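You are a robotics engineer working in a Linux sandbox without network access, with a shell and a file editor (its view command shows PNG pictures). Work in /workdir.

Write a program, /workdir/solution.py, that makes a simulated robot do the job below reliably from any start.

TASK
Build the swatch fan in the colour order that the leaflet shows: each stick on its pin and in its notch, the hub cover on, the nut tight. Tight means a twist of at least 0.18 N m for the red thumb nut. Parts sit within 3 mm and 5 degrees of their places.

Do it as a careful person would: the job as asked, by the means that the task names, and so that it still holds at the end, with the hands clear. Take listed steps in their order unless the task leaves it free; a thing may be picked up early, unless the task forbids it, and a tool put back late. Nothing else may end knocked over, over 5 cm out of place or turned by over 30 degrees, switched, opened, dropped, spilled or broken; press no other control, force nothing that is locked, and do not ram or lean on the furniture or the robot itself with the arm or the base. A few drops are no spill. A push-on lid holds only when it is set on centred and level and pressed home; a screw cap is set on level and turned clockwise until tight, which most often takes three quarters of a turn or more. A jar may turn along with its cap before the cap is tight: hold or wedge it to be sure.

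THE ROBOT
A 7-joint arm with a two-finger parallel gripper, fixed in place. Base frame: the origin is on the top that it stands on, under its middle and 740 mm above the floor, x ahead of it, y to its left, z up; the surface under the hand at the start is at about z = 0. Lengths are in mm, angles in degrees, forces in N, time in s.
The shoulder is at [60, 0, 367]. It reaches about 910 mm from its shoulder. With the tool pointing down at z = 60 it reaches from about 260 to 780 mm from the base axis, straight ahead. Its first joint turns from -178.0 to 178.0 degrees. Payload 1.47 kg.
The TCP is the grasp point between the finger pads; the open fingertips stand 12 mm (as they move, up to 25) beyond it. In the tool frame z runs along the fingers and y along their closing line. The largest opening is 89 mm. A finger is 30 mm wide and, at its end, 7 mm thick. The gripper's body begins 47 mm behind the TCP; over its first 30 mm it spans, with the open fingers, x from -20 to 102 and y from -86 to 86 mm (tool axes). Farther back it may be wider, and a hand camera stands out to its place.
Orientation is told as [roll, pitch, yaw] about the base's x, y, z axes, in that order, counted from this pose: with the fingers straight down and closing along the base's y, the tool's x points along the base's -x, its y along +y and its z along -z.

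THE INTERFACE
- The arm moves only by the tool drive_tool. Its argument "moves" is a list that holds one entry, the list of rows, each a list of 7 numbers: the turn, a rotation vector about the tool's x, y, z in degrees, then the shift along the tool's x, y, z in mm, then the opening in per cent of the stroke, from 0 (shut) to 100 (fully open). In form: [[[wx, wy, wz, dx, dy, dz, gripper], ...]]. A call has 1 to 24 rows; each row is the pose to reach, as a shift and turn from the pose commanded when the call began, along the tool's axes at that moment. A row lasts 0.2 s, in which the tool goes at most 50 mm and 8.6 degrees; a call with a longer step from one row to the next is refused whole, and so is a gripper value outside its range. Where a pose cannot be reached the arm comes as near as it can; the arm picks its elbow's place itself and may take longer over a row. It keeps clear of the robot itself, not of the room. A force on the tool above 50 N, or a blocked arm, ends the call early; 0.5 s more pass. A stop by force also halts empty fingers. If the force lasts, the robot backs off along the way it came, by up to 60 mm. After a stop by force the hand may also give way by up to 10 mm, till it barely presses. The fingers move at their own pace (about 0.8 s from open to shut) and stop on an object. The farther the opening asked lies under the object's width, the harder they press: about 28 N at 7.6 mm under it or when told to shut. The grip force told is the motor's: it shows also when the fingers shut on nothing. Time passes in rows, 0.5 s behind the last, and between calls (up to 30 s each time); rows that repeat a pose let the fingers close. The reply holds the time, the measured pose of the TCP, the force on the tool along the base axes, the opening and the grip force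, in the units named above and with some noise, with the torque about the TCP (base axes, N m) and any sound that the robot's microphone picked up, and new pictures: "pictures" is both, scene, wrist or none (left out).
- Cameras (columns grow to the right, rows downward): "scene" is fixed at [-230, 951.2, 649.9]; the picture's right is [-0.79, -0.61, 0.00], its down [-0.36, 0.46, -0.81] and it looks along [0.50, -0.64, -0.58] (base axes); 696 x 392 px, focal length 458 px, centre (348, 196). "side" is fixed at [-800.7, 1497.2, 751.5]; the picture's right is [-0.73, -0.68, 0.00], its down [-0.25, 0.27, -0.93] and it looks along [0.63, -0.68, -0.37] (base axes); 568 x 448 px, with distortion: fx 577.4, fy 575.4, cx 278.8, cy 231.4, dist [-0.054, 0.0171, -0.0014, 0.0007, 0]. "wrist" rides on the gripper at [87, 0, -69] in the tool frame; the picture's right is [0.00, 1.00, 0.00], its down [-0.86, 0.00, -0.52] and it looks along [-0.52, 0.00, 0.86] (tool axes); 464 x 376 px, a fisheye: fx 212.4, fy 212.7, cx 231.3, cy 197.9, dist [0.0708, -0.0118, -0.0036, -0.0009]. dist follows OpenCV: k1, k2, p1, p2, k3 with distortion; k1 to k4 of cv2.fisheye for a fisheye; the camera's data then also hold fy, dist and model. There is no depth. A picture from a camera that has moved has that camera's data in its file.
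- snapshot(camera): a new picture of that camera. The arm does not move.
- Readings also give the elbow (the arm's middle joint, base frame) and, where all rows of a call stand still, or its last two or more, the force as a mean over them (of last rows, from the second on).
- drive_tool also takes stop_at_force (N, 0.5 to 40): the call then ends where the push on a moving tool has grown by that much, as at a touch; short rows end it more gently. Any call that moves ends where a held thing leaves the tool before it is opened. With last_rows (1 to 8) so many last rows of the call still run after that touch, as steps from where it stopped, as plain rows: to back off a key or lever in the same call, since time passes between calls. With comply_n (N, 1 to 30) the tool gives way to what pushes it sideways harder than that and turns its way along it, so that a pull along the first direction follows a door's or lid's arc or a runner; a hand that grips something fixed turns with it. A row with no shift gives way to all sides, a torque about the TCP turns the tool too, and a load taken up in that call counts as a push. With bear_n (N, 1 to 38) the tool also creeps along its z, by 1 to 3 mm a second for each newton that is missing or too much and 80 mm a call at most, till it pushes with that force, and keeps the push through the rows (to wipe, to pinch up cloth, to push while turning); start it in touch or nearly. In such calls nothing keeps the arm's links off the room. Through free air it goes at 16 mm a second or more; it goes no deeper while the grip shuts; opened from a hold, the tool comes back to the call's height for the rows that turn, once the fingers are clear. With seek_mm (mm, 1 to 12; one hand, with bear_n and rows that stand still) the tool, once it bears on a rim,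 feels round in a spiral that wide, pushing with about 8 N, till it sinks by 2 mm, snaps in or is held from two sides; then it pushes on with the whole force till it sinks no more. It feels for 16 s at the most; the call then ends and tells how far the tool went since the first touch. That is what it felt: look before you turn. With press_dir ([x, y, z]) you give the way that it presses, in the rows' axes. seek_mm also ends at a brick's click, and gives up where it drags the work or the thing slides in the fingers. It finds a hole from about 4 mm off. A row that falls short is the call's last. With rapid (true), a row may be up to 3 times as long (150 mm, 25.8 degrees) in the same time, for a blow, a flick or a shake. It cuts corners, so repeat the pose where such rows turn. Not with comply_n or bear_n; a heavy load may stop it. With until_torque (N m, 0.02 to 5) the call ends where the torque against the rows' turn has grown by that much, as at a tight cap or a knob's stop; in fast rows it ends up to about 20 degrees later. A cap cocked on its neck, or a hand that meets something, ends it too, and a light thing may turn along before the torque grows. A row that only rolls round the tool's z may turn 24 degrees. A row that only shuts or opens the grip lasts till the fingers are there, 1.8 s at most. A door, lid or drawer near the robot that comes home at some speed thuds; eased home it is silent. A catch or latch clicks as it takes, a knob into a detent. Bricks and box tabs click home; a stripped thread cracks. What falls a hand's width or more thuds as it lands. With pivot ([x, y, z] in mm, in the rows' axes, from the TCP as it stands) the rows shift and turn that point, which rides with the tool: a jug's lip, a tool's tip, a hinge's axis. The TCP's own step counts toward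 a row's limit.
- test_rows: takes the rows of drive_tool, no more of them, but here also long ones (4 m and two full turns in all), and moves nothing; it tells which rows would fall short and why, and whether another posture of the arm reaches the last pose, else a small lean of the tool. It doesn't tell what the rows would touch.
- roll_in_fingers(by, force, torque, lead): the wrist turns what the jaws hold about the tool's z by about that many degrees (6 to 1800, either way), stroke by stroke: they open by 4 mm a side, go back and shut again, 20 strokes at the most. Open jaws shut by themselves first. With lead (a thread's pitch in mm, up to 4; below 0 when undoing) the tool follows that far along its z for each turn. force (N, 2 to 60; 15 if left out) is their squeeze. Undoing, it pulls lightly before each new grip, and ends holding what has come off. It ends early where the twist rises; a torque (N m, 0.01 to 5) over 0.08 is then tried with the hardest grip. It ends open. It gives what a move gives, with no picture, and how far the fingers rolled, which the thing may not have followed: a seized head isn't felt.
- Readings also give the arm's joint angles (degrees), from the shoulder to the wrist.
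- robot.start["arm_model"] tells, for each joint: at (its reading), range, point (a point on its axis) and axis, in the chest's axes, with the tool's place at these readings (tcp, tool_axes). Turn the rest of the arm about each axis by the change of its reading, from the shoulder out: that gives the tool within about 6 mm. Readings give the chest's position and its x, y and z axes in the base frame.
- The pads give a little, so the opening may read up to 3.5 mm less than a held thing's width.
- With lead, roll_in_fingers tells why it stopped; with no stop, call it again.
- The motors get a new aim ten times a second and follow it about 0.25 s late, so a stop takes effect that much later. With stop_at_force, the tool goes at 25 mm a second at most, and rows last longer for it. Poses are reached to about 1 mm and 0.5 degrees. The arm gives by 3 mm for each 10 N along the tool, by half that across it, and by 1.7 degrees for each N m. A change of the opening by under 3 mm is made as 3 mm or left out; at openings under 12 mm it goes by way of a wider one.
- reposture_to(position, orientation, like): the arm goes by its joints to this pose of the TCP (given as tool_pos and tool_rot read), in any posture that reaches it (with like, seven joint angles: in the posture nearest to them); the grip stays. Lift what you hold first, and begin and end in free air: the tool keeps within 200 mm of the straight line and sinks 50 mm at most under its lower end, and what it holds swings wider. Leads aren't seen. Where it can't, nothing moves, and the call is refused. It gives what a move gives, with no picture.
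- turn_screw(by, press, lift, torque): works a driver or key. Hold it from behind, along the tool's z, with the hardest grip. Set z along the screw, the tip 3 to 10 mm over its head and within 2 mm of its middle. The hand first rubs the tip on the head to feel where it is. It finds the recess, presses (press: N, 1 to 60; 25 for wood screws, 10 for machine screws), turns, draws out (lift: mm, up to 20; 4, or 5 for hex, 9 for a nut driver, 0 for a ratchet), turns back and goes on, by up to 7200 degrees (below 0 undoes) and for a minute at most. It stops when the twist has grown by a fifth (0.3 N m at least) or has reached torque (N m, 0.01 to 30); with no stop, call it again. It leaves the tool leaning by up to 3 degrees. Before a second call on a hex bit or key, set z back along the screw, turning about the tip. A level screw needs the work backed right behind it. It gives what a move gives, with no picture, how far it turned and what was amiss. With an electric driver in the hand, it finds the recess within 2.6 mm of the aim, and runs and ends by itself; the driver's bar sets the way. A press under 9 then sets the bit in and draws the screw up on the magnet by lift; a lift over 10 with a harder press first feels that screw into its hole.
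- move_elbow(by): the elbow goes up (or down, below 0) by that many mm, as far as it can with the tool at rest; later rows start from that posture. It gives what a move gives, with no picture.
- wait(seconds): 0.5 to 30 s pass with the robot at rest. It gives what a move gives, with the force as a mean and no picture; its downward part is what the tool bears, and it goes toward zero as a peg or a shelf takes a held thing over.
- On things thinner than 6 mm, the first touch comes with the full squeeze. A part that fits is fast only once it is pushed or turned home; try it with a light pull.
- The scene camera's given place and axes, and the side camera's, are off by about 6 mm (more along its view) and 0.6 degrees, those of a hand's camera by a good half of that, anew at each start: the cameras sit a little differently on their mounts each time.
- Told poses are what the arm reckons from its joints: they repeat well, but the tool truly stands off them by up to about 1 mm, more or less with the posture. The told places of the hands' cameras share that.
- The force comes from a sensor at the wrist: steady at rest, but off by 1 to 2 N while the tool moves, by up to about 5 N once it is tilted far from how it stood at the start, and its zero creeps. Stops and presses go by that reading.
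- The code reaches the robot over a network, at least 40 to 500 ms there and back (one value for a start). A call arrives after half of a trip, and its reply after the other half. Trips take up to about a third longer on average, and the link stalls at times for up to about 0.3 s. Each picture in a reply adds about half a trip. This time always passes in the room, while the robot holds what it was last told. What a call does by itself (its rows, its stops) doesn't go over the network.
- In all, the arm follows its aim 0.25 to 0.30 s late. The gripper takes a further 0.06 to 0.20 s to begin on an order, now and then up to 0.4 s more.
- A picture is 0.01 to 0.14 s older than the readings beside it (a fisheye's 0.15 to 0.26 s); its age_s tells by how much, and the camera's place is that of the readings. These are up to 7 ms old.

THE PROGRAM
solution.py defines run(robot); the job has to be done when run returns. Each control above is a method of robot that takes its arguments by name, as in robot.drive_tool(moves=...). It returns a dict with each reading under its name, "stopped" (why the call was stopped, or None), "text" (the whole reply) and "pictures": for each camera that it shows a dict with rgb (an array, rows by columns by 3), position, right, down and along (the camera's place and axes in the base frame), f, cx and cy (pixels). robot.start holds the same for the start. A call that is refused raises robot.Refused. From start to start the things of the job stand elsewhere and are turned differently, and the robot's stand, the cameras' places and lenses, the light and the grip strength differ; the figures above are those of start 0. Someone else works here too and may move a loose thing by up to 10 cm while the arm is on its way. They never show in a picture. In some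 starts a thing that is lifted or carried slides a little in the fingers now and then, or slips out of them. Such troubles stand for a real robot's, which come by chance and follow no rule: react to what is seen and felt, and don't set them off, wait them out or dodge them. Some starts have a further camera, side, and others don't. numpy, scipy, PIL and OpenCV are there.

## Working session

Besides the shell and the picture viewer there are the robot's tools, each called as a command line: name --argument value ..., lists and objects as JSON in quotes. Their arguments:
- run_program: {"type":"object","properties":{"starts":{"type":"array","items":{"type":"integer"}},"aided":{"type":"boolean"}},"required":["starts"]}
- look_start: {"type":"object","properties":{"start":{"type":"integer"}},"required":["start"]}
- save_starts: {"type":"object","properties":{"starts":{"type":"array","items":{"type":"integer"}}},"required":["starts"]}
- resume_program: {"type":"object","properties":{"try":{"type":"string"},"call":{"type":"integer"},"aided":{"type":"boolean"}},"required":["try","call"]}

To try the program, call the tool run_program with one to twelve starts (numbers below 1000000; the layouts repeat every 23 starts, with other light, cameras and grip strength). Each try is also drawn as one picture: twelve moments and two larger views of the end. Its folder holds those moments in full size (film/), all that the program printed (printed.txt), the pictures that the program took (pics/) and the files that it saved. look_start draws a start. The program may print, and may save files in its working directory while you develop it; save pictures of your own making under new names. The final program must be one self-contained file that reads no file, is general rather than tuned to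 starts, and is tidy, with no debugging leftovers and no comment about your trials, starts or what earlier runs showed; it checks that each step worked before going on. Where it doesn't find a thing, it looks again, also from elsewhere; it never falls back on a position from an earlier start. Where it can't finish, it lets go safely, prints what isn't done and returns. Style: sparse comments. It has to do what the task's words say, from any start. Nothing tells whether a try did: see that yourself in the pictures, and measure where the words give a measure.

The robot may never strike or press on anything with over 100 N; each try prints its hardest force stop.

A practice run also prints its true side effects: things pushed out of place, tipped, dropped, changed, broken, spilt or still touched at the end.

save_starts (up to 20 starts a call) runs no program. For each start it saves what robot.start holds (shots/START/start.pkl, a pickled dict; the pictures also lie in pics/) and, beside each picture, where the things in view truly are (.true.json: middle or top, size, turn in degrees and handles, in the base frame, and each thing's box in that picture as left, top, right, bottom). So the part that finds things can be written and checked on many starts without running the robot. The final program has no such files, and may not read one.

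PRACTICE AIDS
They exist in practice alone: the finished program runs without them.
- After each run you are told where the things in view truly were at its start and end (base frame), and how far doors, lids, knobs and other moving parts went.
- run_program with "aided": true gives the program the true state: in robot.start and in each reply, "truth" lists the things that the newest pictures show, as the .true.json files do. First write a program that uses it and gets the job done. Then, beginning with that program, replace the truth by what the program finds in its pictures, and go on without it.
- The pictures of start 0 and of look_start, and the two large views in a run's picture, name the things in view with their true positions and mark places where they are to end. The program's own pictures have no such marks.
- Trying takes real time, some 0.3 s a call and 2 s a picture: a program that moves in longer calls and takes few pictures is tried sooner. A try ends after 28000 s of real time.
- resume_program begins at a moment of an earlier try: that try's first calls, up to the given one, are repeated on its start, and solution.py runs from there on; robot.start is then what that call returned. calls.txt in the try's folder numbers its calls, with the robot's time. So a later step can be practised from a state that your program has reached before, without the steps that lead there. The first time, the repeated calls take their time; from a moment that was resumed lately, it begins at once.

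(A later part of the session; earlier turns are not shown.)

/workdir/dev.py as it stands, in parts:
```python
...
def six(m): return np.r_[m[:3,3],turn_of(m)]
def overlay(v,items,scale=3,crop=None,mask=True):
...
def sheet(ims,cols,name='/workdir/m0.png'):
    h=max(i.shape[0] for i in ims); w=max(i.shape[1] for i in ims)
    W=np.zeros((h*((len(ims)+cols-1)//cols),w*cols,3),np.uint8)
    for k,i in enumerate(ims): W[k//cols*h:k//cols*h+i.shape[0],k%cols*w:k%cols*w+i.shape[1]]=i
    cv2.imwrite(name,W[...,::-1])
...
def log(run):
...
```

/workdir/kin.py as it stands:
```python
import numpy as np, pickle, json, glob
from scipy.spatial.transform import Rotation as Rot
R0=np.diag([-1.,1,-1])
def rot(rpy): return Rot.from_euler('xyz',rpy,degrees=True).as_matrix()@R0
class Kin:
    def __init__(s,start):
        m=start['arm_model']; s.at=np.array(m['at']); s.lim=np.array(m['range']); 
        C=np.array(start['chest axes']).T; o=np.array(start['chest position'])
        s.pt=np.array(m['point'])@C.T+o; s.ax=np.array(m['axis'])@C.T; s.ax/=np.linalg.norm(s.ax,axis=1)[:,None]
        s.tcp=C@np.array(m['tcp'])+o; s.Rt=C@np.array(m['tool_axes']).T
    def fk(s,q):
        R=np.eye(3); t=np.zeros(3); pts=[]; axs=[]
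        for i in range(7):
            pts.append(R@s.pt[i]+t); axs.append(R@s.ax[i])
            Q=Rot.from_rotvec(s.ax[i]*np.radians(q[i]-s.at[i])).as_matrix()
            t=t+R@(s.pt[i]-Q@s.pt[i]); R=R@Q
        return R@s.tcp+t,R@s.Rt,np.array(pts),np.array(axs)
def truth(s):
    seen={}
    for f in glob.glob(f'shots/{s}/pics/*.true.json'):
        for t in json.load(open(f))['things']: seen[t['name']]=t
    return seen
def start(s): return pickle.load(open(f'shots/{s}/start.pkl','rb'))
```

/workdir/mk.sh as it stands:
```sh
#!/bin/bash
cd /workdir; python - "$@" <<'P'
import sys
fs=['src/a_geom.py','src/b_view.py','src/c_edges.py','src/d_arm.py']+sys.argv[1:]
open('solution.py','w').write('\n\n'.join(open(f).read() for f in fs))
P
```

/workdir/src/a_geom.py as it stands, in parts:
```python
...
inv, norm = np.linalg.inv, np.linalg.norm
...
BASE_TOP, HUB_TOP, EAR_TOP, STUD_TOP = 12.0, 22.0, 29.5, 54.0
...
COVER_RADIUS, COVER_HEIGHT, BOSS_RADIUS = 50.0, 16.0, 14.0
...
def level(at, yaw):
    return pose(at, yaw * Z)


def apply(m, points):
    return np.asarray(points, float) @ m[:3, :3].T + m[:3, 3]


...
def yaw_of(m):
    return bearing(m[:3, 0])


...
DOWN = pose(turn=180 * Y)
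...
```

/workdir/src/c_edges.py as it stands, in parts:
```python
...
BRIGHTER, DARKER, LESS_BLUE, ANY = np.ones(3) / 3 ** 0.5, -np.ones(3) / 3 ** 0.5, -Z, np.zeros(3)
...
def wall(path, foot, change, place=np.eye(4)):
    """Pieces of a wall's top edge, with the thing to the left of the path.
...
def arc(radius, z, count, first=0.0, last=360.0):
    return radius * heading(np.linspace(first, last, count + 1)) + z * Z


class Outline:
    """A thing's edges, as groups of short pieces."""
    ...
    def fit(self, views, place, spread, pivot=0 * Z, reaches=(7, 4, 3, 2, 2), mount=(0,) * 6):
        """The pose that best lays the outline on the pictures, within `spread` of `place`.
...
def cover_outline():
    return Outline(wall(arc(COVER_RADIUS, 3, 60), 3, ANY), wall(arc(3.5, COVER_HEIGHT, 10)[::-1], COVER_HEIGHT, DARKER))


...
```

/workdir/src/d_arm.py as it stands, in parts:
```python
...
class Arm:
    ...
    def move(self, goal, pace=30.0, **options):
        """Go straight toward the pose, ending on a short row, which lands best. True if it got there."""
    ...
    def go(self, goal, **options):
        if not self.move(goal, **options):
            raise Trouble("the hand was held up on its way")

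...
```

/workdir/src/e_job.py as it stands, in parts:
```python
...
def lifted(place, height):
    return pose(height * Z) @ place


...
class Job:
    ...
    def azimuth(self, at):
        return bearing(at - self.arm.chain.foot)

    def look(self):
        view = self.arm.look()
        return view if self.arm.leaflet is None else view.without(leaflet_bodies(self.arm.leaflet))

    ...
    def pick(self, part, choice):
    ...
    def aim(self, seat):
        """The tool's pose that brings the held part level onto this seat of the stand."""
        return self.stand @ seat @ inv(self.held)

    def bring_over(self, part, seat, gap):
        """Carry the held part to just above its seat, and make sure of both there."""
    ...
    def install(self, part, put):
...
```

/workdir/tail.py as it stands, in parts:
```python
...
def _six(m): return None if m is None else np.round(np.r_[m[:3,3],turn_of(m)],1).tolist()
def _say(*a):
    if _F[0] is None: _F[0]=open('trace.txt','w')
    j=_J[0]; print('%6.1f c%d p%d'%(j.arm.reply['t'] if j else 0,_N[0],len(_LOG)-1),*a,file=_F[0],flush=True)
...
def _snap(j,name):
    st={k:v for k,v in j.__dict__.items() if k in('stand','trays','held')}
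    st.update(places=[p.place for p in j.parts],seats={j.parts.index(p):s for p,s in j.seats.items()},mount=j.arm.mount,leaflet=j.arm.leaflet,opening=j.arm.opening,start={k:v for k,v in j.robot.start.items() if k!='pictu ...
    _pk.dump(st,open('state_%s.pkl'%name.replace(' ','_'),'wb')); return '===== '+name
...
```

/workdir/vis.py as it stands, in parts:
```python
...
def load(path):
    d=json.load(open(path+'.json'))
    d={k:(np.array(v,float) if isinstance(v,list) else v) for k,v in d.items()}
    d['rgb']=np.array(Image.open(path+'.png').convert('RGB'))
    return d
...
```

```bash
cd /workdir; cut -c1-170 runs/011_start16/trace.txt | awk 'NR<75 || /cover|!!|STOP|sits/' | head -170
```

```text
   3.1 c3 p-1 travel [190.0, 395.0, 320.0] lean 0 [70, -10, 2, 129, 0, 61, -120]
   4.3 c4 p0 spot_stand [190.9, 395.3, -1.1, 0.3, -0.0, -85.5] 0.96
   7.8 c5 p0 travel [191.0, 395.0, 320.0] lean 0 [69, -10, 2, 128, 0, 61, 0]
  12.4 c7 p1 travel [191.0, 395.0, 320.0] lean 0 [72, -10, 0, 129, 0, 61, 120]
  22.1 c9 p2 travel [482.0, 136.0, 320.0] lean 0 [25, -4, -7, 123, -1, 61, -164]
  25.2 c11 p3 travel [474.0, 107.0, 200.0] lean 0 [23, 4, -8, 136, 1, 41, -168]
  28.1 c13 p4 travel [478.0, 108.0, 160.0] lean 0 [14, 10, 0, 137, 0, 34, -167]
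  29.2 c14 p5 read_leaflet ['red', 'orange', 'yellow', 'green', 'teal', 'blue', 'purple', 'pink', 'brown', 'black'] [458.4, 242.0, 0.0, 0.0, 0.0, -87.9]
  36.3 c15 p5 travel [190.0, 395.0, 130.0] lean 0 [72, 12, 0, 140, 0, 28, 120]
  40.9 c17 p6 travel [191.0, 395.0, 130.0] lean 0 [69, 12, 2, 140, -1, 28, 1]
  45.6 c19 p7 travel [191.0, 395.0, 130.0] lean 0 [71, 12, 0, 140, 0, 28, -120]
  48.3 c21 p8 travel [191.0, 395.0, 260.0] lean 0 [70, -5, 2, 134, 0, 51, -120]
  54.0 c23 p9 travel [191.0, 395.0, 260.0] lean 0 [66, -5, 5, 134, 1, 51, 60]
  55.2 c24 p10 spot_stand [192.9, 399.1, -1.9, 0.0, 0.3, -85.5] 0.92
  55.2 c24 p10 spot_stand [189.2, 399.3, -1.8, -0.4, -0.0, -85.5] 0.88
  55.2 c24 p10 spot_stand [190.2, 395.7, -1.5, 0.4, -0.2, -85.5] 0.90
  55.2 c24 p10 spot_stand [190.6, 395.4, -0.8, 0.4, -0.2, -85.6] 0.92
  55.2 c24 p10 spot_stand [190.8, 400.3, -1.9, -0.5, 0.4, -85.5] 1.00
  55.2 c24 p10 fit calibrate 0.91 [2.3, -0.1, -0.1, -0.0, 0.0, -0.0] mount [2.1, 2.7, -0.8, 0.3, 0.0, -0.0]
  55.2 c24 p10 hunches [[275.6, 115.0, 14.0, 0.0, 0.0, 0.0], [257.4, 678.8, 14.0, 0.0, 0.0, 15.4], [205.0, 207.3, 14.0, -0.0, -0.0, -90.4], [265.5, 659.0, 14.0, 0.0, 0.0,
  74.5 c25 p10 travel [346.0, 115.0, 170.0] lean 0 [24, -14, -2, 161, -1, 32, -158]
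  75.7 c26 p11 spot orange stick [275.4, 143.9, 16.1, 0.3, 0.7, 1.0]
  75.7 c26 p11 spot green stick [273.9, 210.4, 18.5, 1.9, 1.7, 1.6]
  75.7 c26 p11 spot teal stick [276.6, 76.6, 15.4, -0.5, 0.7, 0.7]
  75.7 c26 p11 spot purple stick [276.1, 110.3, 14.5, -0.0, 0.5, 0.8]
  75.7 c26 p11 spot brown stick [274.7, 177.3, 17.5, 1.0, 1.5, 1.2]
  81.7 c27 p11 travel [324.0, 698.0, 170.0] lean 8 [68, 66, 3, 42, -3, 64, -125]
  82.8 c28 p12 spot red stick [258.4, 696.8, 16.0, 0.0, 1.2, 7.9]
  82.8 c28 p12 spot yellow stick [267.6, 630.3, 16.3, -0.7, 0.9, 7.5]
  82.8 c28 p12 spot blue stick [253.9, 730.1, 15.8, 0.3, 1.3, 8.1]
  82.8 c28 p12 spot pink stick [272.2, 596.5, 14.9, -0.8, 0.6, 7.4]
  82.8 c28 p12 spot black stick [263.2, 663.5, 13.9, 0.1, 0.3, 7.7]
  82.8 c28 p12 spot hub cover [203.0, 655.4, 3.9, -0.0, -0.2, 0.0]
  82.8 c28 p12 spot thumb nut [204.8, 100.4, 6.1, 0.1, 0.2, 0.0]
  82.8 c28 p12 survey ===== survey
  85.0 c29 p12 travel [358.0, 710.0, 93.0] lean 12 [66, 78, 2, 33, -2, 56, -120]
  86.2 c30 p13 spot red stick [259.1, 697.3, 14.7, 0.2, 0.5, 7.8]
  89.5 c32 p14 fit pick 0.99 [0.0, 0.1, -1.0, 0.2, -0.6, -0.1]
  94.6 c34 p14 grip 0 -> 11.2 F=[0.1, 0.0, -0.2]
  97.6 c36 p14 pick red stick held [-43.4, -0.0, -17.6, -6.4, 3.3, -0.1]
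 103.7 c37 p14 travel [190.0, 398.0, 108.0] lean 7 [71, 16, 0, 140, 18, 24, 148]
 104.9 c38 p15 fit size_up 1.00 [0.2, -0.5, 0.8, 0.2, 0.2, 0.6]
 104.9 c38 p15 spot_stand [191.1, 398.6, -0.0, -0.1, -0.1, -85.5] 0.85
 108.0 c40 p16 fit size_up 0.96 [-0.1, 0.5, -0.1, -0.1, -0.0, -0.1]
 108.0 c40 p16 spot_stand [191.5, 398.3, -0.6, 0.2, 0.2, -85.2] 0.99
 111.2 c42 p16 note STOP stopped in row 7: the force on the tool changed by as much as was asked; the commanded pose now lies on the row's line, as far along as the tool 
 111.2 c42 p16 move SHORT [-0.1, 0.0, -3.8, -0.0, -0.0, 0.2] [71.0, 36.0, 2.0, 121.0, 17.0, 22.0, 152.0]
 111.2 c42 p16 lower 0.7 F=[0.0, 0.4, 0.0]
 113.0 c43 p16 grip 17.0 -> 16.9 F=[0.0, -0.2, 0.0]
 115.8 c45 p17 spot_stand [191.5, 398.4, -0.4, 0.1, 0.1, -85.3] 1.00
 115.8 c45 p17 fit sits 1.00 [-0.2, -0.4, 1.0, 0.3, 0.5, 0.2]
 115.8 c45 p17 sits red stick True
 118.4 c47 p17 install ===== red stick
 125.4 c48 p17 travel [376.0, 145.0, 92.0] lean 0 [23, 10, 1, 154, 0, 16, -156]
 126.6 c49 p18 spot orange stick [275.6, 144.5, 13.5, -0.3, -0.4, 0.8]
 129.6 c51 p19 fit pick 0.97 [0.1, -0.1, 1.0, -0.2, 0.6, 0.0]
 134.3 c53 p19 grip 0 -> 10.9 F=[0.4, 0.3, -0.2]
 137.1 c55 p19 pick orange stick held [-43.4, -0.1, -19.9, -0.2, 0.4, 0.1]
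 139.4 c56 p19 travel [194.0, 397.0, 107.0] lean 1 [56, 16, 14, 140, -9, 24, -170]
 141.5 c57 p20 fit size_up 1.00 [0.7, 0.0, -0.7, -0.0, -0.5, 0.0]
 141.5 c57 p20 spot_stand [191.1, 398.2, 0.0, -0.0, -0.1, -85.4] 0.88
 144.6 c59 p21 fit size_up 1.00 [0.2, 0.3, 0.2, -0.0, 0.2, 0.0]
 144.6 c59 p21 spot_stand [191.5, 398.6, -0.0, 0.0, 0.0, -85.4] 1.00
 148.1 c61 p21 note STOP stopped in row 7: the force on the tool changed by as much as was asked; the commanded pose now lies on the row's line, as far along as the tool 
 148.1 c61 p21 move SHORT [-0.6, 0.1, -2.9, 0.1, -0.0, 0.0] [56.0, 38.0, 14.0, 118.0, -20.0, 26.0, -162.0]
 148.1 c61 p21 lower -0.1 F=[0.3, 0.1, 0.2]
 149.6 c62 p21 grip 17.0 -> 16.9 F=[0.4, -0.2, 1.5]
 152.4 c64 p22 spot_stand [191.3, 398.7, -0.0, -0.1, -0.0, -85.4] 0.96
 152.4 c64 p22 fit sits 1.00 [0.2, -0.1, 0.4, -0.1, -0.1, 0.1]
 152.4 c64 p22 sits orange stick True
 155.1 c66 p22 install ===== orange stick
 157.6 c67 p22 travel [367.0, 643.0, 92.0] lean 0 [62, 71, 5, 44, -5, 65, -122]
 158.8 c68 p23 spot yellow stick [267.5, 629.8, 14.3, 0.3, 0.1, 7.7]
 161.8 c70 p24 fit pick 0.98 [0.0, 0.1, -0.6, -0.0, -0.3, 0.0]
 179.8 c80 p26 note STOP stopped in row 8: the force on the tool changed by as much as was asked; the commanded pose now lies on the row's line, as far along as the tool 
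 184.2 c83 p27 fit sits 1.00 [-0.7, 0.3, 1.1, -0.3, 0.3, 0.2]
 184.2 c83 p27 sits yellow stick True
 209.9 c99 p31 note STOP stopped in row 8: the force on the tool changed by as much as was asked; the commanded pose now lies on the row's line, as far along as the tool 
 214.2 c102 p32 fit sits 1.00 [-0.2, -0.0, -0.2, 0.1, -0.0, -0.2]
 214.2 c102 p32 sits green stick True
 240.8 c118 p36 note STOP stopped in row 8: the force on the tool changed by as much as was asked; the commanded pose now lies on the row's line, as far along as the tool
 245.2 c121 p37 fit sits 0.97 [-0.4, -0.5, -0.1, -0.3, -0.1, 0.2]
 245.2 c121 p37 sits teal stick True
 258.6 c128 p39 note STOP stopped in row 11: the force on the tool changed by as much as was asked; the commanded pose now lies on the row's line, as far along as the too
 274.7 c138 p41 note STOP stopped in row 6: the force on the tool changed by as much as was asked; the commanded pose now lies on the row's line, as far along as the tool
 279.1 c141 p42 fit sits 1.00 [0.1, -0.2, 0.6, 0.7, 0.1, 0.1]
 279.1 c141 p42 sits blue stick True
 307.3 c157 p46 note STOP stopped in row 5: the force on the tool changed by as much as was asked; the commanded pose now lies on the row's line, as far along as the tool
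 311.6 c160 p47 fit sits 0.97 [-0.9, 0.0, 1.6, 0.1, 0.7, -0.1]
 311.6 c160 p47 sits purple stick True
 338.1 c176 p51 note STOP stopped in row 6: the force on the tool changed by as much as was asked; the commanded pose now lies on the row's line, as far along as the tool
 342.4 c179 p52 fit sits 1.00 [-0.4, -0.2, 0.4, 0.0, 0.0, -0.2]
 342.4 c179 p52 sits pink stick True
 369.9 c195 p56 note STOP stopped in row 6: the force on the tool changed by as much as was asked; the commanded pose now lies on the row's line, as far along as the tool
 374.6 c198 p57 fit sits 0.97 [0.0, 0.1, -0.6, 0.3, -0.7, 0.4]
 374.6 c198 p57 sits brown stick True
 402.4 c214 p61 note STOP stopped in row 5: the force on the tool changed by as much as was asked; the commanded pose now lies on the row's line, as far along as the tool
 406.7 c217 p62 fit sits 0.93 [-0.4, 0.1, 0.4, -0.0, 0.1, 0.4]
 406.7 c217 p62 sits black stick True
 414.4 c221 p63 spot hub cover [202.4, 655.9, 4.1, -0.3, -0.1, 0.0]
 424.9 c227 p64 pick hub cover held [-0.6, -0.0, -30.8, -0.0, -0.1, 0.2]
 441.3 c235 p66 note STOP stopped in row 7: the force on the tool changed by as much as was asked; the commanded pose now lies on the row's line, as far along as the tool
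 445.8 c238 p67 fit sits 0.63 [-0.8, -0.6, 0.6, 0.3, 0.0, -0.0]
 445.8 c238 p67 sits hub cover False
 451.2 c241 p68 spot hub cover [191.2, 398.1, 26.0, -0.7, -0.1, 0.0]
 453.5 c243 p69 spot hub cover [191.3, 397.9, 25.9, -0.9, 0.0, 0.0]
 464.0 c249 p70 pick hub cover held [0.1, 0.0, -30.3, 0.3, -0.9, -0.2]
 477.9 c257 p72 note STOP stopped in row 8: the force on the tool changed by as much as was asked; the commanded pose now lies on the row's line, as far along as the tool
 482.6 c260 p73 fit sits 0.57 [-0.3, 0.1, 0.3, 0.1, -0.4, 0.0]
 482.6 c260 p73 sits hub cover False
 486.5 c263 p74 spot hub cover [190.8, 397.7, 25.8, -0.2, 0.6, 0.0]
 488.8 c265 p75 spot hub cover [190.8, 397.7, 25.7, -0.3, 0.7, 0.0]
 499.4 c271 p76 pick hub cover held [0.0, -0.1, -30.5, -0.5, -0.7, -0.2]
 511.8 c279 p78 note STOP stopped in row 7: the force on the tool changed by as much as was asked; the commanded pose now lies on the row's line, as far along as the tool
 516.2 c282 p79 fit sits 0.56 [-0.2, -0.0, 0.3, -0.4, -0.1, 0.0]
 516.2 c282 p79 sits hub cover False
 521.0 c285 p80 spot hub cover [191.0, 397.7, 25.8, -0.8, 0.1, 0.0]
 523.4 c287 p81 spot hub cover [191.0, 397.7, 25.8, -0.8, 0.2, 0.0]
 533.6 c293 p82 pick hub cover held [-3.8, 0.0, -30.4, 0.0, -0.8, -0.2]
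 546.8 c301 p84 note STOP stopped in row 7: the force on the tool changed by as much as was asked; the commanded pose now lies on the row's line, as far along as the tool
 551.3 c304 p85 fit sits 0.64 [-0.2, 0.2, 0.5, -0.3, 0.0, 0.0]
 551.3 c304 p85 sits hub cover False
 555.1 c307 p86 spot hub cover [190.7, 397.5, 25.9, 1.2, 0.6, 0.0]
 557.5 c309 p87 spot hub cover None
 568.2 c313 p89 spot hub cover [190.6, 398.3, 26.5, -0.6, -0.8, 0.0]
 572.3 c315 p90 spot hub cover None
 588.5 c323 p94 spot hub cover [192.8, 395.1, 29.6, 0.1, -0.8, 0.0]
 592.5 c325 p95 spot hub cover [190.3, 397.6, 26.2, 1.4, -0.7, 0.0]
 602.9 c331 p96 pick hub cover held [0.4, -0.2, -30.2, -1.2, 0.1, -0.3]
 615.0 c339 p98 note STOP stopped in row 7: the force on the tool changed by as much as was asked; the commanded pose now lies on the row's line, as far along as the tool
 619.4 c342 p99 fit sits 0.64 [-0.5, -0.7, 0.3, 0.3, -0.2, 0.0]
 619.4 c342 p99 sits hub cover False
 623.9 c345 p100 spot hub cover [191.0, 398.2, 25.8, -0.4, 0.3, 0.0]
 626.3 c347 p101 spot hub cover [190.9, 398.1, 25.7, -0.5, 0.0, 0.0]
 636.7 c353 p102 pick hub cover held [-4.0, -0.1, -30.6, -0.5, -0.3, 0.1]
 649.5 c361 p104 note STOP stopped in row 7: the force on the tool changed by as much as was asked; the commanded pose now lies on the row's line, as far along as the too
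 654.0 c364 p105 fit sits 0.58 [-0.0, -0.7, 0.4, 0.2, -0.1, 0.0]
 654.0 c364 p105 sits hub cover False
 655.3 c365 p105 !! install Trouble the hub cover is not in place (the cover is not down on the sticks)
```

View /workdir/runs/011_start16/film.png

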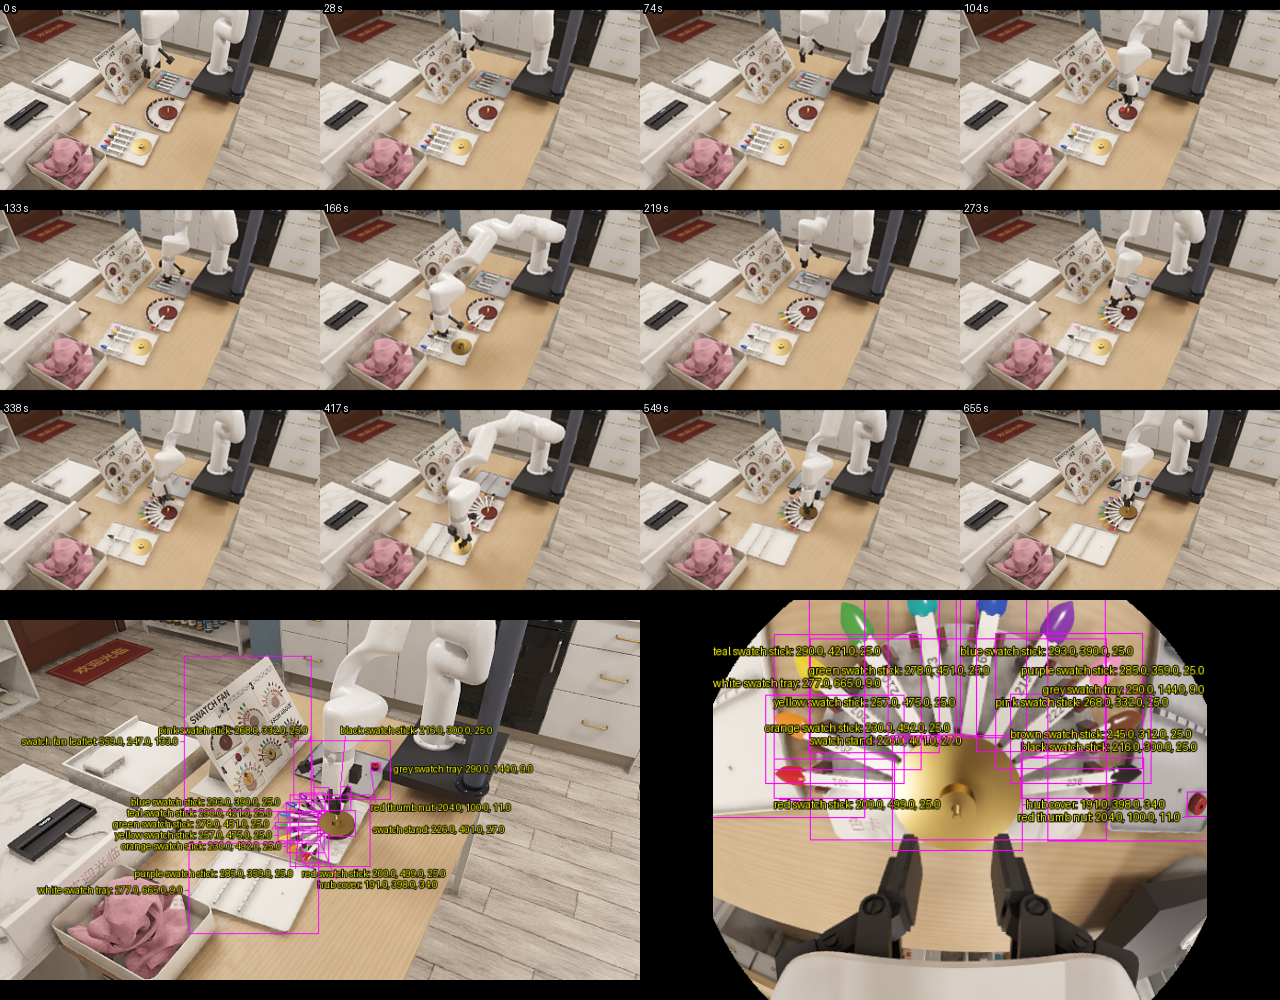

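```bash
cd /workdir; sed -n '/install ===== black/,/sits hub cover/p' runs/011_start16/trace.txt | cut -c1-170; cat > t8.py <<'E'
from dev import *
V=log('011')
ims=[]
for i in (63,64,65,66,67,69):
    v=V[i]; T=v.truth
    c=T['hub cover']; place=level([*c['centre'][:2],c['centre'][2]-8],0)
    f=COVER_EDGES.fit([v],place,(4,4,4,2,2,0),10*Z)
    print(i,v.tag,f.share,six(f.place),c['centre'])
    ims.append(overlay(v,[(COVER_EDGES,f.place)],3,(apply(f.place,5*Z),230,220)))
sheet(ims,3)
E
python t8.py
```

```text
 409.6 c219 p62 install ===== black stick
 413.2 c220 p62 travel [215.0, 711.0, 92.0] lean 3 [69, 76, 25, 39, -26, 66, -172]
 414.4 c221 p63 spot hub cover [202.4, 655.9, 4.1, -0.3, -0.1, 0.0]
 417.3 c223 p64 fit pick 1.00 [-0.1, -0.3, -0.1, 0.4, -0.1, 0.0]
 422.1 c225 p64 grip 0 -> 28.1 F=[0.4, -0.2, 0.3]
 424.9 c227 p64 pick hub cover held [-0.6, -0.0, -30.8, -0.0, -0.1, 0.2]
 430.4 c228 p64 travel [191.0, 398.0, 108.0] lean 0 [73, 16, -1, 140, 0, 25, 67]
 431.6 c229 p65 fit size_up 0.91 [-0.1, 0.2, 0.3, 0.3, -0.1, -0.0]
 431.6 c229 p65 spot_stand [190.6, 397.9, -0.1, -0.0, 0.0, -85.4] 0.96
 434.1 c231 p66 fit size_up 0.92 [0.0, -0.1, -0.2, -0.0, 0.5, 0.0]
 434.1 c231 p66 spot_stand [190.8, 397.8, -0.2, -0.1, 0.1, -85.4] 0.97
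 437.8 c233 p66 lower -3.3 F=[0.1, 0.1, -1.3]
 441.3 c235 p66 note STOP stopped in row 7: the force on the tool changed by as much as was asked; the commanded pose now lies on the row's line, as far along as the tool
 441.3 c235 p66 move SHORT [0.3, -0.4, -3.4, -0.0, 0.3, 0.4] [72.0, 25.0, -0.0, 139.0, 2.0, 16.0, 66.0]
 441.3 c235 p66 lower 0.4 F=[0.1, 0.3, 0.7]
 442.8 c236 p66 grip 40.0 -> 40.3 F=[0.1, 0.3, 0.2]
 445.8 c238 p67 spot_stand [190.6, 398.0, -0.2, -0.1, 0.1, -85.4] 0.95
 445.8 c238 p67 fit sits 0.63 [-0.8, -0.6, 0.6, 0.3, 0.0, -0.0]
 445.8 c238 p67 sits hub cover False
63 look_from 1.0 [202.36 655.9    4.11  -0.33  -0.08   0.  ] [203.0, 656.0, 12.0]
64 g 1.0 [202.07 655.41   3.99   0.27  -0.21   0.  ] [203.0, 656.0, 12.0]
65 size_up 0.8977272727272727 [191.55 397.72  76.96  -0.59   0.06   0.  ] [192.0, 398.0, 85.0]
66 size_up 0.8863636363636364 [190.67 397.49  61.06   0.34  -0.45   0.  ] [191.0, 398.0, 69.0]
67 put_cover 0.575531914893617 [191.42 398.56  26.26  -0.21   0.18   0.  ] [192.0, 399.0, 34.0]
69 look_from 0.7083333333333333 [191.29 397.96  25.95  -0.82   0.13   0.  ] [192.0, 399.0, 34.0]
```

View /workdir/m0.png

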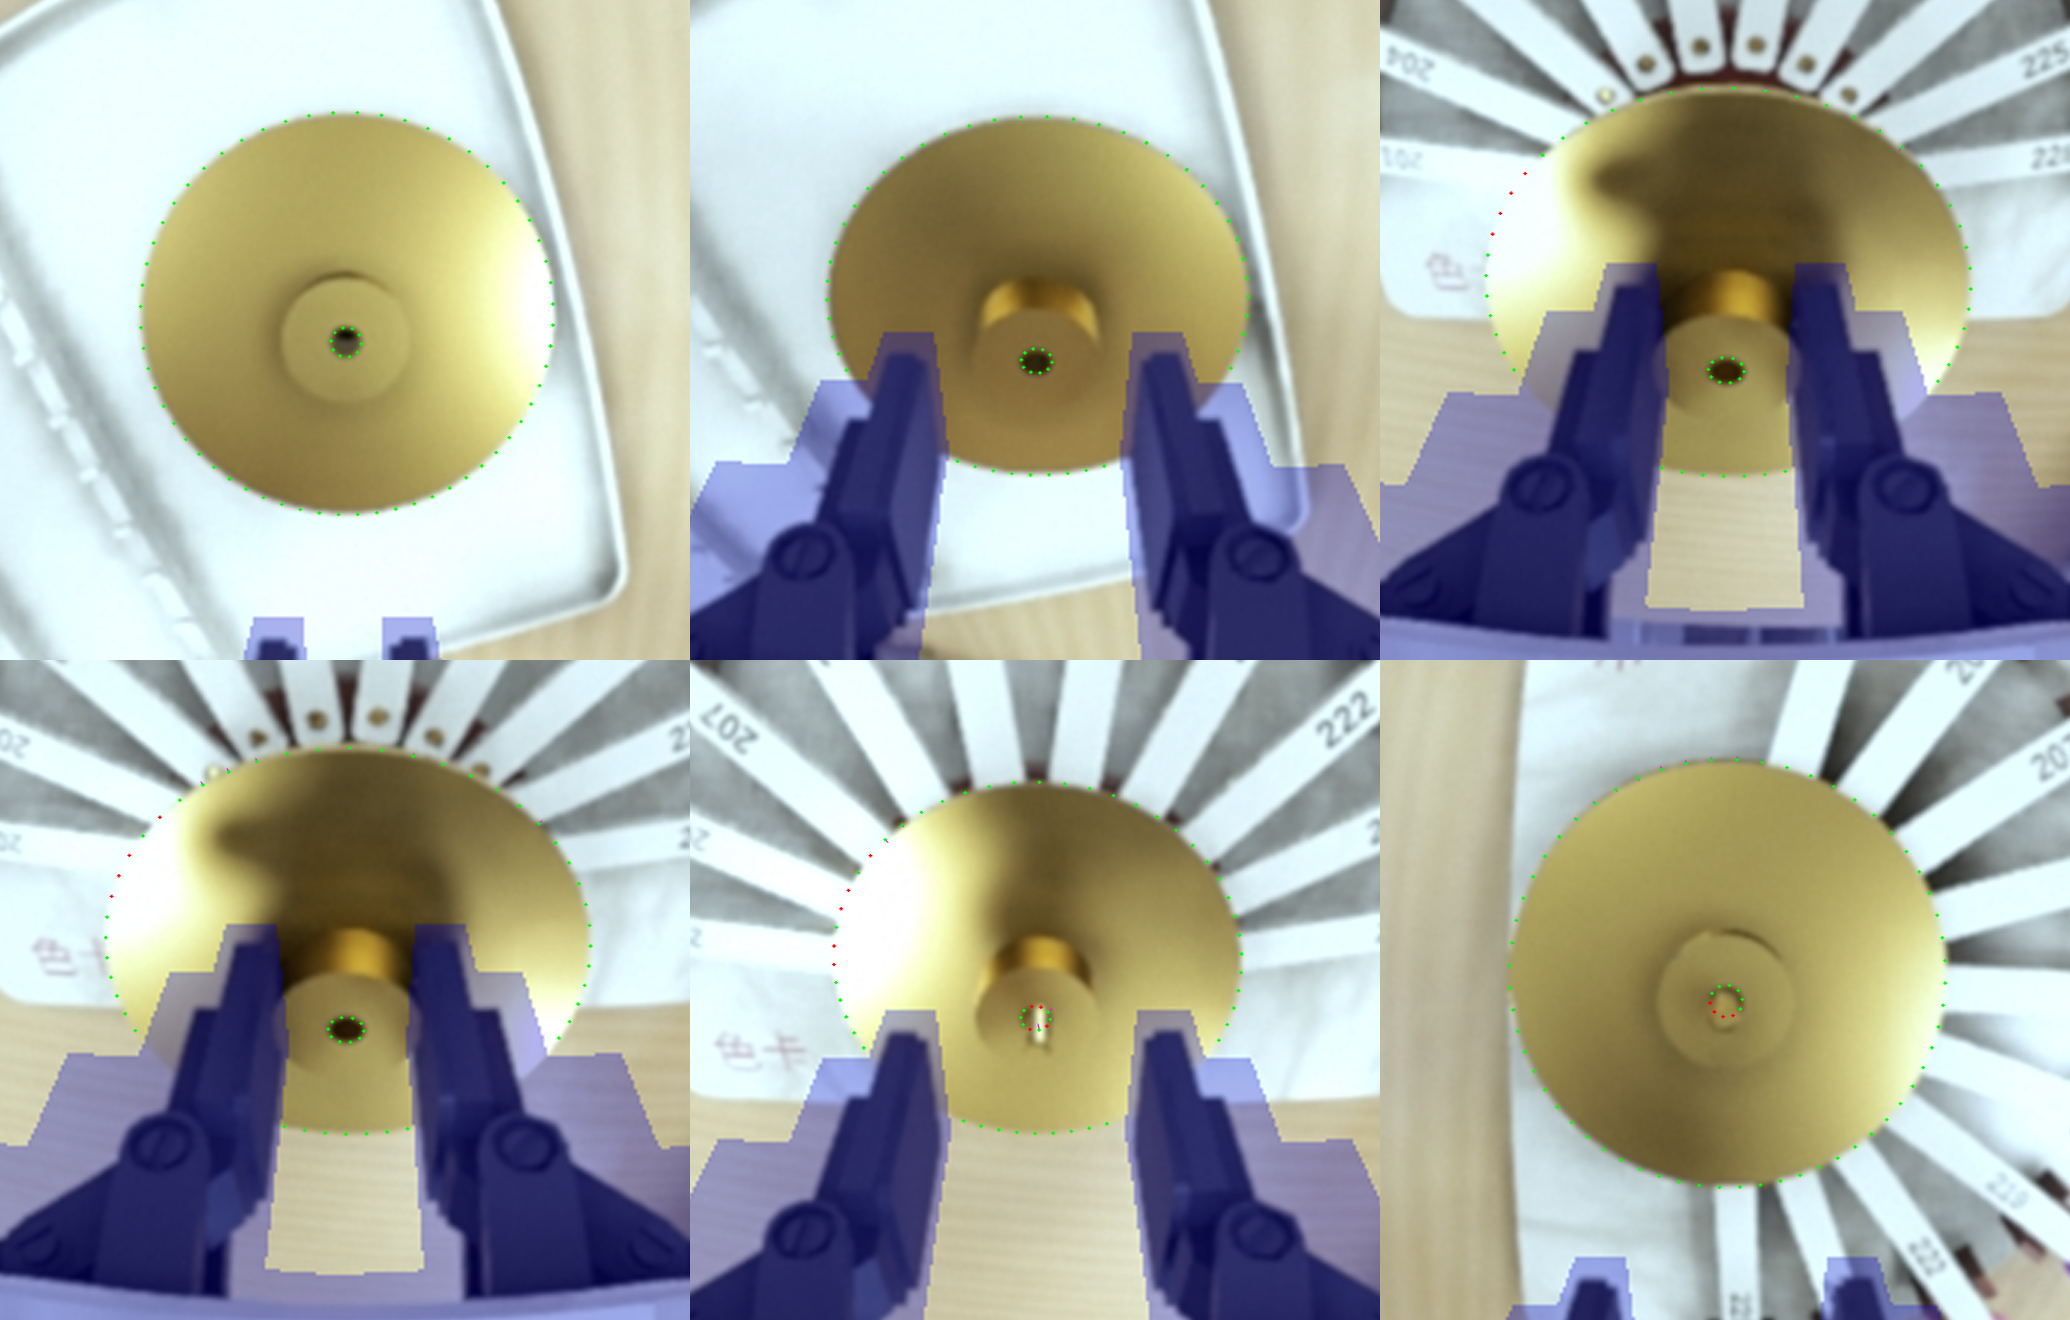

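```bash
cd /workdir; python - <<'E'
p='src/c_edges.py'; s=open(p).read()
s=s.replace('''    return Outline(wall(arc(COVER_RADIUS, 3, 60), 3, ANY), wall(arc(3.5, COVER_HEIGHT, 10)[::-1], COVER_HEIGHT, DARKER))
''','''    rim = [wall(arc(COVER_RADIUS, 3, 20, first, first + 120), 3, ANY) for first in (60, 180, 300)]
    return Outline(*rim, wall(arc(3.5, COVER_HEIGHT, 10)[::-1], COVER_HEIGHT, DARKER))
''')
open(p,'w').write(s)
E
cat > resume.py <<'E'
def _restore(robot,path):
    st=_pk.load(open(path,'rb'))
    for k in ('arm_model','chest position','chest axes'): robot.start.setdefault(k,st['start'][k]) if k!='arm_model' else robot.start.__setitem__(k,st['start'][k])
    robot.start['pictures']={k:robot.snapshot(camera=k)['pictures'][k] for k in ('scene',)}
    j=Job(robot)
    j.stand,j.trays,j.held=st['stand'],st['trays'],st['held']
    for p,m in zip(j.parts,st['places']): p.place=m
    j.seats={j.parts[i]:s for i,s in st['seats'].items()}
    j.arm.mount,j.arm.leaflet,j.arm.opening=st['mount'],st['leaflet'],st['opening']
    return j
def _tr(j,name):
    for t in j.arm.reply.get('truth') or []:
        if name in t['name']: return t['centre'],t.get('yaw'),{k:v for k,v in t.items() if k not in('name','centre','yaw','box','size')}
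E
cat > x1.py <<'E'
def run(robot):
    j=_restore(robot,'/workdir/runs/011_start16/state_black_stick.pkl'); arm=j.arm
    j.install(j.cover,j.put_cover)
    j.pick(j.nut,0); _snap(j,'picked')
    yaw = j.azimuth(j.stand[:3, 3]) + 180 - yaw_of(j.stand)
    seat = level(STUD_TOP * Z, yaw)
    j.bring_over(j.nut, seat, 7); _snap(j,'over')
    _say('over',_six(DOWN@j.held),_six(arm.tool@DOWN))
    arm.go(lifted(j.aim(seat),3))
    arm.move(lifted(j.aim(seat),-12),pace=1.0,stop_at_force=3)
    _say('down',_six(inv(j.aim(seat))@arm.tool),arm.reply['text'])
    arm.look(); _say(_tr(j,'nut'),_tr(j,'stand')); _snap(j,'down')
E
./mk.sh src/e_job.py tail.py resume.py x1.py; sed -n 216,220p runs/011_start16/calls.txt
```

```text
216 406.7 s drive_tool
217 408.5 s drive_tool
218 409.6 s drive_tool
219 413.2 s reposture_to
220 414.4 s drive_tool
```

resume_program --try "011_start16" --call 218 --aided true

```text
start 16: the program ran to its end; ended at 475 s after 36 calls; force stops 0; side effects: fan nut is still touched; picture: runs/012_start16/film.png
truly, at the start (base frame, mm): swatch stand middle [226.0, 401.0, 27.0], turned -86.0 degrees; blue swatch stick middle [311.0, 738.0, 17.0], turned 8.0 degrees; red swatch stick middle [316.0, 705.0, 17.0], turned 8.0 degrees; black swatch stick middle [320.0, 671.0, 17.0], turned 8.0 degrees; yellow swatch stick middle [325.0, 637.0, 17.0], turned 8.0 degrees; pink swatch stick middle [329.0, 604.0, 17.0], turned 8.0 degrees; hub cover middle [203.0, 656.0, 12.0], turned -82.0 degrees; green swatch stick middle [332.0, 213.0, 17.0], turned 1.0 degrees; brown swatch stick middle [333.0, 179.0, 17.0], turned 1.0 degrees; orange swatch stick middle [333.0, 145.0, 17.0], turned 1.0 degrees; purple swatch stick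 middle [334.0, 111.0, 17.0], turned 1.0 degrees; teal swatch stick middle [334.0, 77.0, 17.0], turned 1.0 degrees; red thumb nut middle [204.0, 100.0, 11.0], turned 86.0 degrees; white swatch tray middle [277.0, 665.0, 9.0], turned -82.0 degrees; swatch fan leaflet middle [559.0, 247.0, 133.0], turned -88.0 degrees; grey swatch tray middle [290.0, 144.0, 9.0], turned -89.0 degrees
truly, at the end (base frame, mm): swatch stand middle [226.0, 401.0, 27.0], turned -86.0 degrees; blue swatch stick middle [293.0, 390.0, 25.0], turned -4.0 degrees; red swatch stick middle [200.0, 499.0, 25.0], turned 86.0 degrees; black swatch stick middle [216.0, 300.0, 25.0], turned -76.0 degrees; yellow swatch stick middle [257.0, 475.0, 25.0], turned 50.0 degrees; pink swatch stick middle [268.0, 332.0, 25.0], turned -41.0 degrees; hub cover middle [192.0, 398.0, 34.0], turned 25.0 degrees; green swatch stick middle [278.0, 451.0, 25.0], turned 32.0 degrees; brown swatch stick middle [245.0, 312.0, 25.0], turned -58.0 degrees; orange swatch stick middle [230.0, 492.0, 25.0], turned 67.0 degrees; purple swatch stick middle [285.0, 359.0, 25.0], turned -23.0 degrees; teal swatch stick middle [290.0, 421.0, 25.0], turned 14.0 degrees; red thumb nut middle [193.0, 401.0, 61.0], turned 123.0 degrees; grey swatch tray middle [290.0, 144.0, 9.0], turned -89.0 degrees; white swatch tray middle [277.0, 665.0, 9.0], turned -82.0 degrees; cream order tray middle [220.0, 330.0, -279.0], turned -90.0 degrees
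```

```bash
cd /workdir; cut -c1-900 runs/012_start16/trace.txt; cat > t8.py <<'E'
from dev import *
V=log('012')
ims=[]
for i in range(len(V)-6,len(V)):
    v=V[i]; T=v.truth
    c=T.get('red thumb nut')
    if not c: print(i,v.tag); ims.append(overlay(v,[],1)); continue
    place=level([*c['centre'][:2],c['centre'][2]-7],0)
    f=NUT_EDGES.fit([v],place,(3,3,4,1,1,0),8*Z)
    print(i,v.tag,f.share,six(f.place),c['centre'],six(v.tool@DOWN))
    ims.append(overlay(v,[(NUT_EDGES,f.place)],4,(apply(f.place,5*Z),160,150)))
sheet(ims,3)
E
python t8.py
```

```text
 413.6 c2 p-1 travel [215.0, 711.0, 91.0] lean 2 [69, 76, 26, 38, -27, 67, -172]
 414.8 c3 p0 spot hub cover [202.3, 655.9, 4.1, -0.2, -0.0, 0.0]
 417.7 c5 p1 fit pick 0.99 [-0.1, -0.3, -0.0, 0.4, -0.1, 0.0]
 422.4 c7 p1 grip 0 -> 28.1 F=[0.0, 0.2, -0.1]
 425.1 c9 p1 pick hub cover held [0.3, 0.0, -30.7, 0.0, -0.6, -0.1]
 430.7 c10 p1 travel [191.0, 397.0, 108.0] lean 0 [71, 16, 0, 140, -1, 24, 68]
 431.8 c11 p2 fit size_up 0.86 [-0.0, 0.1, 0.1, 0.3, -0.1, -0.0]
 431.8 c11 p2 spot_stand [190.6, 397.7, -0.1, -0.1, 0.1, -85.4] 0.98
 434.4 c13 p3 fit size_up 0.92 [0.3, -0.2, -0.0, -0.2, 0.6, 0.0]
 434.4 c13 p3 spot_stand [190.6, 397.9, -0.3, -0.1, 0.1, -85.4] 0.95
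 438.1 c15 p3 lower -3.8 F=[0.6, 0.5, -1.2]
 441.3 c17 p3 note STOP stopped in row 7: the force on the tool changed by as much as was asked; the commanded pose now lies on the row's line, as far along as the tool got F=[0.0, 0.7, 0.1]
 441.3 c17 p3 move SHORT [0.3, 0.0, -3.5, -0.1, -0.0, -0.1] [71.0, 25.0, 1.0, 138.0, -1.0, 16.0, 68.0]
 441.3 c17 p3 lower 0.5 F=[0.0, 0.7, 0.1]
 442.9 c18 p3 grip 40.0 -> 40.3 F=[0.3, 0.3, 0.0]
 445.7 c20 p4 spot_stand [190.6, 397.8, -0.4, -0.1, 0.1, -85.4] 0.94
 445.7 c20 p4 fit sits 0.82 [-0.4, -0.3, 0.4, 0.1, -0.1, -0.0]
 445.7 c20 p4 sits hub cover True
 447.0 c21 p4 install ===== hub cover
 449.1 c22 p4 travel [236.0, 123.0, 92.0] lean 3 [56, -9, -27, 177, -17, 14, 11]
 450.3 c23 p5 spot thumb nut [202.6, 99.2, 2.0, 0.2, -0.2, 0.0]
 454.1 c25 p6 fit pick 0.97 [0.5, 0.3, 0.5, 0.3, -0.2, -0.0]
 458.8 c27 p6 grip 0 -> 25.5 F=[0.0, 0.1, 0.0]
 462.0 c29 p6 pick thumb nut held [-1.1, -0.0, -28.3, -0.2, 3.2, 0.1]
 465.6 c30 p6 travel [191.0, 398.0, 108.0] lean 3 [71, 17, 0, 137, 0, 30, 0]
 467.6 c31 p7 fit size_up 0.70 [0.9, -0.1, -0.3, -0.0, 0.4, 0.0]
 467.6 c31 p7 fit size_up 0.70 [0.9, -0.1, -0.3, -0.0, 0.4, 0.0]
 467.6 c31 p7 fit size_up 0.70 [1.9, -0.1, 3.8, 0.0, -1.3, 0.0]
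 467.6 c31 p7 fit size_up 0.65 [4.0, -0.1, 0.4, -0.0, 2.0, 0.0]
 467.6 c31 p7 fit size_up 0.16 [0.4, 0.1, 0.3, 0.1, -2.7, 0.0]
 467.6 c31 p7 fit size_up 0.70 [-2.5, -0.1, -0.9, 0.0, -0.6, 0.0]
 467.6 c31 p7 fit size_up 0.67 [-1.8, -0.1, 3.6, 0.1, -1.6, 0.0]
 467.6 c31 p7 fit size_up 0.22 [-0.8, 0.4, -0.1, -0.2, -5.3, -0.0]
 467.6 c31 p7 fit size_up 0.17 [0.8, 0.4, 2.7, -0.2, -4.8, -0.0]
 467.6 c31 p7 fit size_up 0.44 [3.1, -0.1, -1.4, 0.3, 10.1, -0.0]
 467.6 c31 p7 fit size_up 0.65 [-5.6, -0.1, 3.4, 0.1, -1.8, 0.0]
 467.6 c31 p7 fit size_up 0.22 [3.0, 0.4, 1.0, -0.3, -5.1, -0.0]
 467.6 c31 p7 fit size_up 0.23 [-4.4, -0.2, -1.1, -0.3, 3.2, 0.0]
 467.6 c31 p7 fit size_up 0.36 [0.2, 0.6, -3.1, -0.2, 9.8, 0.0]
 467.6 c31 p7 fit size_up 0.19 [2.3, 0.7, -4.2, 1.1, 23.1, -0.0]
 467.6 c31 p7 spot_stand [191.0, 397.9, -0.1, -0.0, 0.2, -85.5] 0.94
 470.2 c33 p8 fit size_up 0.67 [0.3, 0.0, -0.2, 0.2, -0.4, 0.0]
 470.2 c33 p8 fit size_up 0.67 [0.3, 0.0, -0.2, 0.2, -0.4, 0.0]
 470.2 c33 p8 fit size_up 0.70 [1.2, 0.0, 4.1, 0.2, -1.9, 0.0]
 470.2 c33 p8 fit size_up 0.62 [3.6, 0.0, 0.5, 0.2, 1.1, -0.0]
 470.2 c33 p8 fit size_up 0.18 [-0.3, -0.5, 0.6, 0.2, -3.3, 0.0]
 470.2 c33 p8 fit size_up 0.72 [-3.2, 0.0, -0.6, 0.2, -1.2, 0.0]
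 470.2 c33 p8 fit size_up 0.70 [-2.4, 0.0, 3.8, 0.2, -2.3, 0.0]
 470.2 c33 p8 fit size_up 0.07 [-6.6, 0.4, 1.0, 0.4, 4.4, -0.0]
 470.2 c33 p8 fit size_up 0.23 [-1.8, 0.4, -0.7, -0.2, -0.7, 0.0]
 470.2 c33 p8 fit size_up 0.19 [5.4, 1.8, -1.4, -0.2, 1.3, 0.0]
 470.2 c33 p8 fit size_up 0.67 [-6.1, -0.0, 3.5, 0.2, -2.6, 0.0]
 470.2 c33 p8 fit size_up 0.23 [-4.0, 0.5, 5.6, 0.3, -0.3, 0.0]
 470.2 c33 p8 fit size_up 0.18 [2.2, 0.5, 0.6, -0.1, -0.3, 0.0]
 470.2 c33 p8 fit size_up 0.25 [1.3, 1.3, -2.2, -0.2, -1.6, -0.0]
 470.2 c33 p8 fit size_up 0.24 [-3.5, -0.2, -2.3, -0.1, 2.9, 0.0]
 470.2 c33 p8 spot_stand [191.1, 397.5, -0.2, -0.1, 0.2, -85.4] 0.92
 470.2 c33 p8 over [0.1, -0.1, -28.9, -0.0, 3.3, 0.1] [191.0, 399.4, 89.7, -3.1, -2.4, -108.4]
 473.8 c35 p8 note STOP stopped in row 8: the force on the tool changed by as much as was asked; the commanded pose now lies on the row's line, as far along as the tool got F=[0.3, 0.8, -0.1]
 473.8 c35 p8 move SHORT [-0.4, -0.2, -10.0, 0.2, 0.1, 0.1] [71.0, 22.0, 1.0, 136.0, -0.0, 25.0, 0.0]
 473.8 c35 p8 down [0.3, -0.2, 2.0, 0.2, 0.1, 0.1] t: 473.8
tool_pos: [191.8, 399.3, 80.6]
tool_rot: [-0.3, -3.1, -108.4]
contact_force: [0.3, 0.8, -0.1]
moment: [-0.14, 0.04, 0.0]
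width: 25.5
grasp_force: 28.1
joint angles: [70.6, 21.8, 1.0, 136.1, -0.2, 25.1, 0.1]
elbow: [111.8, 149.0, 620.1]
joints allow a turn about the tool's z of: [200.0, -220.0]
chest position: [0.0, 0.0, 367.0]
chest axes: [[1.0, 0.0, 0.0], [0.0, 1.0, 0.0], [0.0, 0.0, 1.0]]
stopped in row 8: the force on the tool changed by as much as was asked; the commanded pose now lies on the row's line, as far along as the tool got
 475.0 c36 p9 ([193.0, 401.0, 61.0], 123.0, {'tilt': 1, 'foot_top_z': [54.0, 68.0]}) ([226.0, 401.0, 27.0], -86.0, {'tilt': 0, 'foot_top_z': [0.0, 54.0]})
4 put_cover 0.5 [204.03 100.     3.85   0.02  -0.06   0.  ] [204.0, 100.0, 11.0] [ 191.1   398.1    86.9     0.15    0.16 -175.2 ]
5 look_from 1.0 [202.62  99.21   2.04   0.15  -0.2    0.  ] [204.0, 100.0, 11.0] [ 236.4   122.9    92.2    -3.46   -0.95 -145.17]
6 g 0.9 [203.31  99.6    2.85   0.17  -0.09   0.  ] [204.0, 100.0, 11.0] [ 203.7    99.7    54.1    -2.62   -0.96 -145.38]
7 size_up 0.7 [190.69 396.29  78.95   0.08  -0.03   0.  ] [192.0, 399.0, 88.0] [ 191.2   397.6   107.5    -3.15   -2.41 -108.36]
8 size_up 0.7222222222222222 [190.48 398.01  61.18   0.05  -0.08   0.  ] [192.0, 401.0, 70.0] [ 191.    399.4    89.7    -3.15   -2.41 -108.36]
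9 <module> 0.6710526315789473 [190.95 398.05  51.84   0.03  -0.12   0.  ] [193.0, 401.0, 61.0] [ 191.8   399.3    80.6    -3.14   -1.83 -108.38]
```

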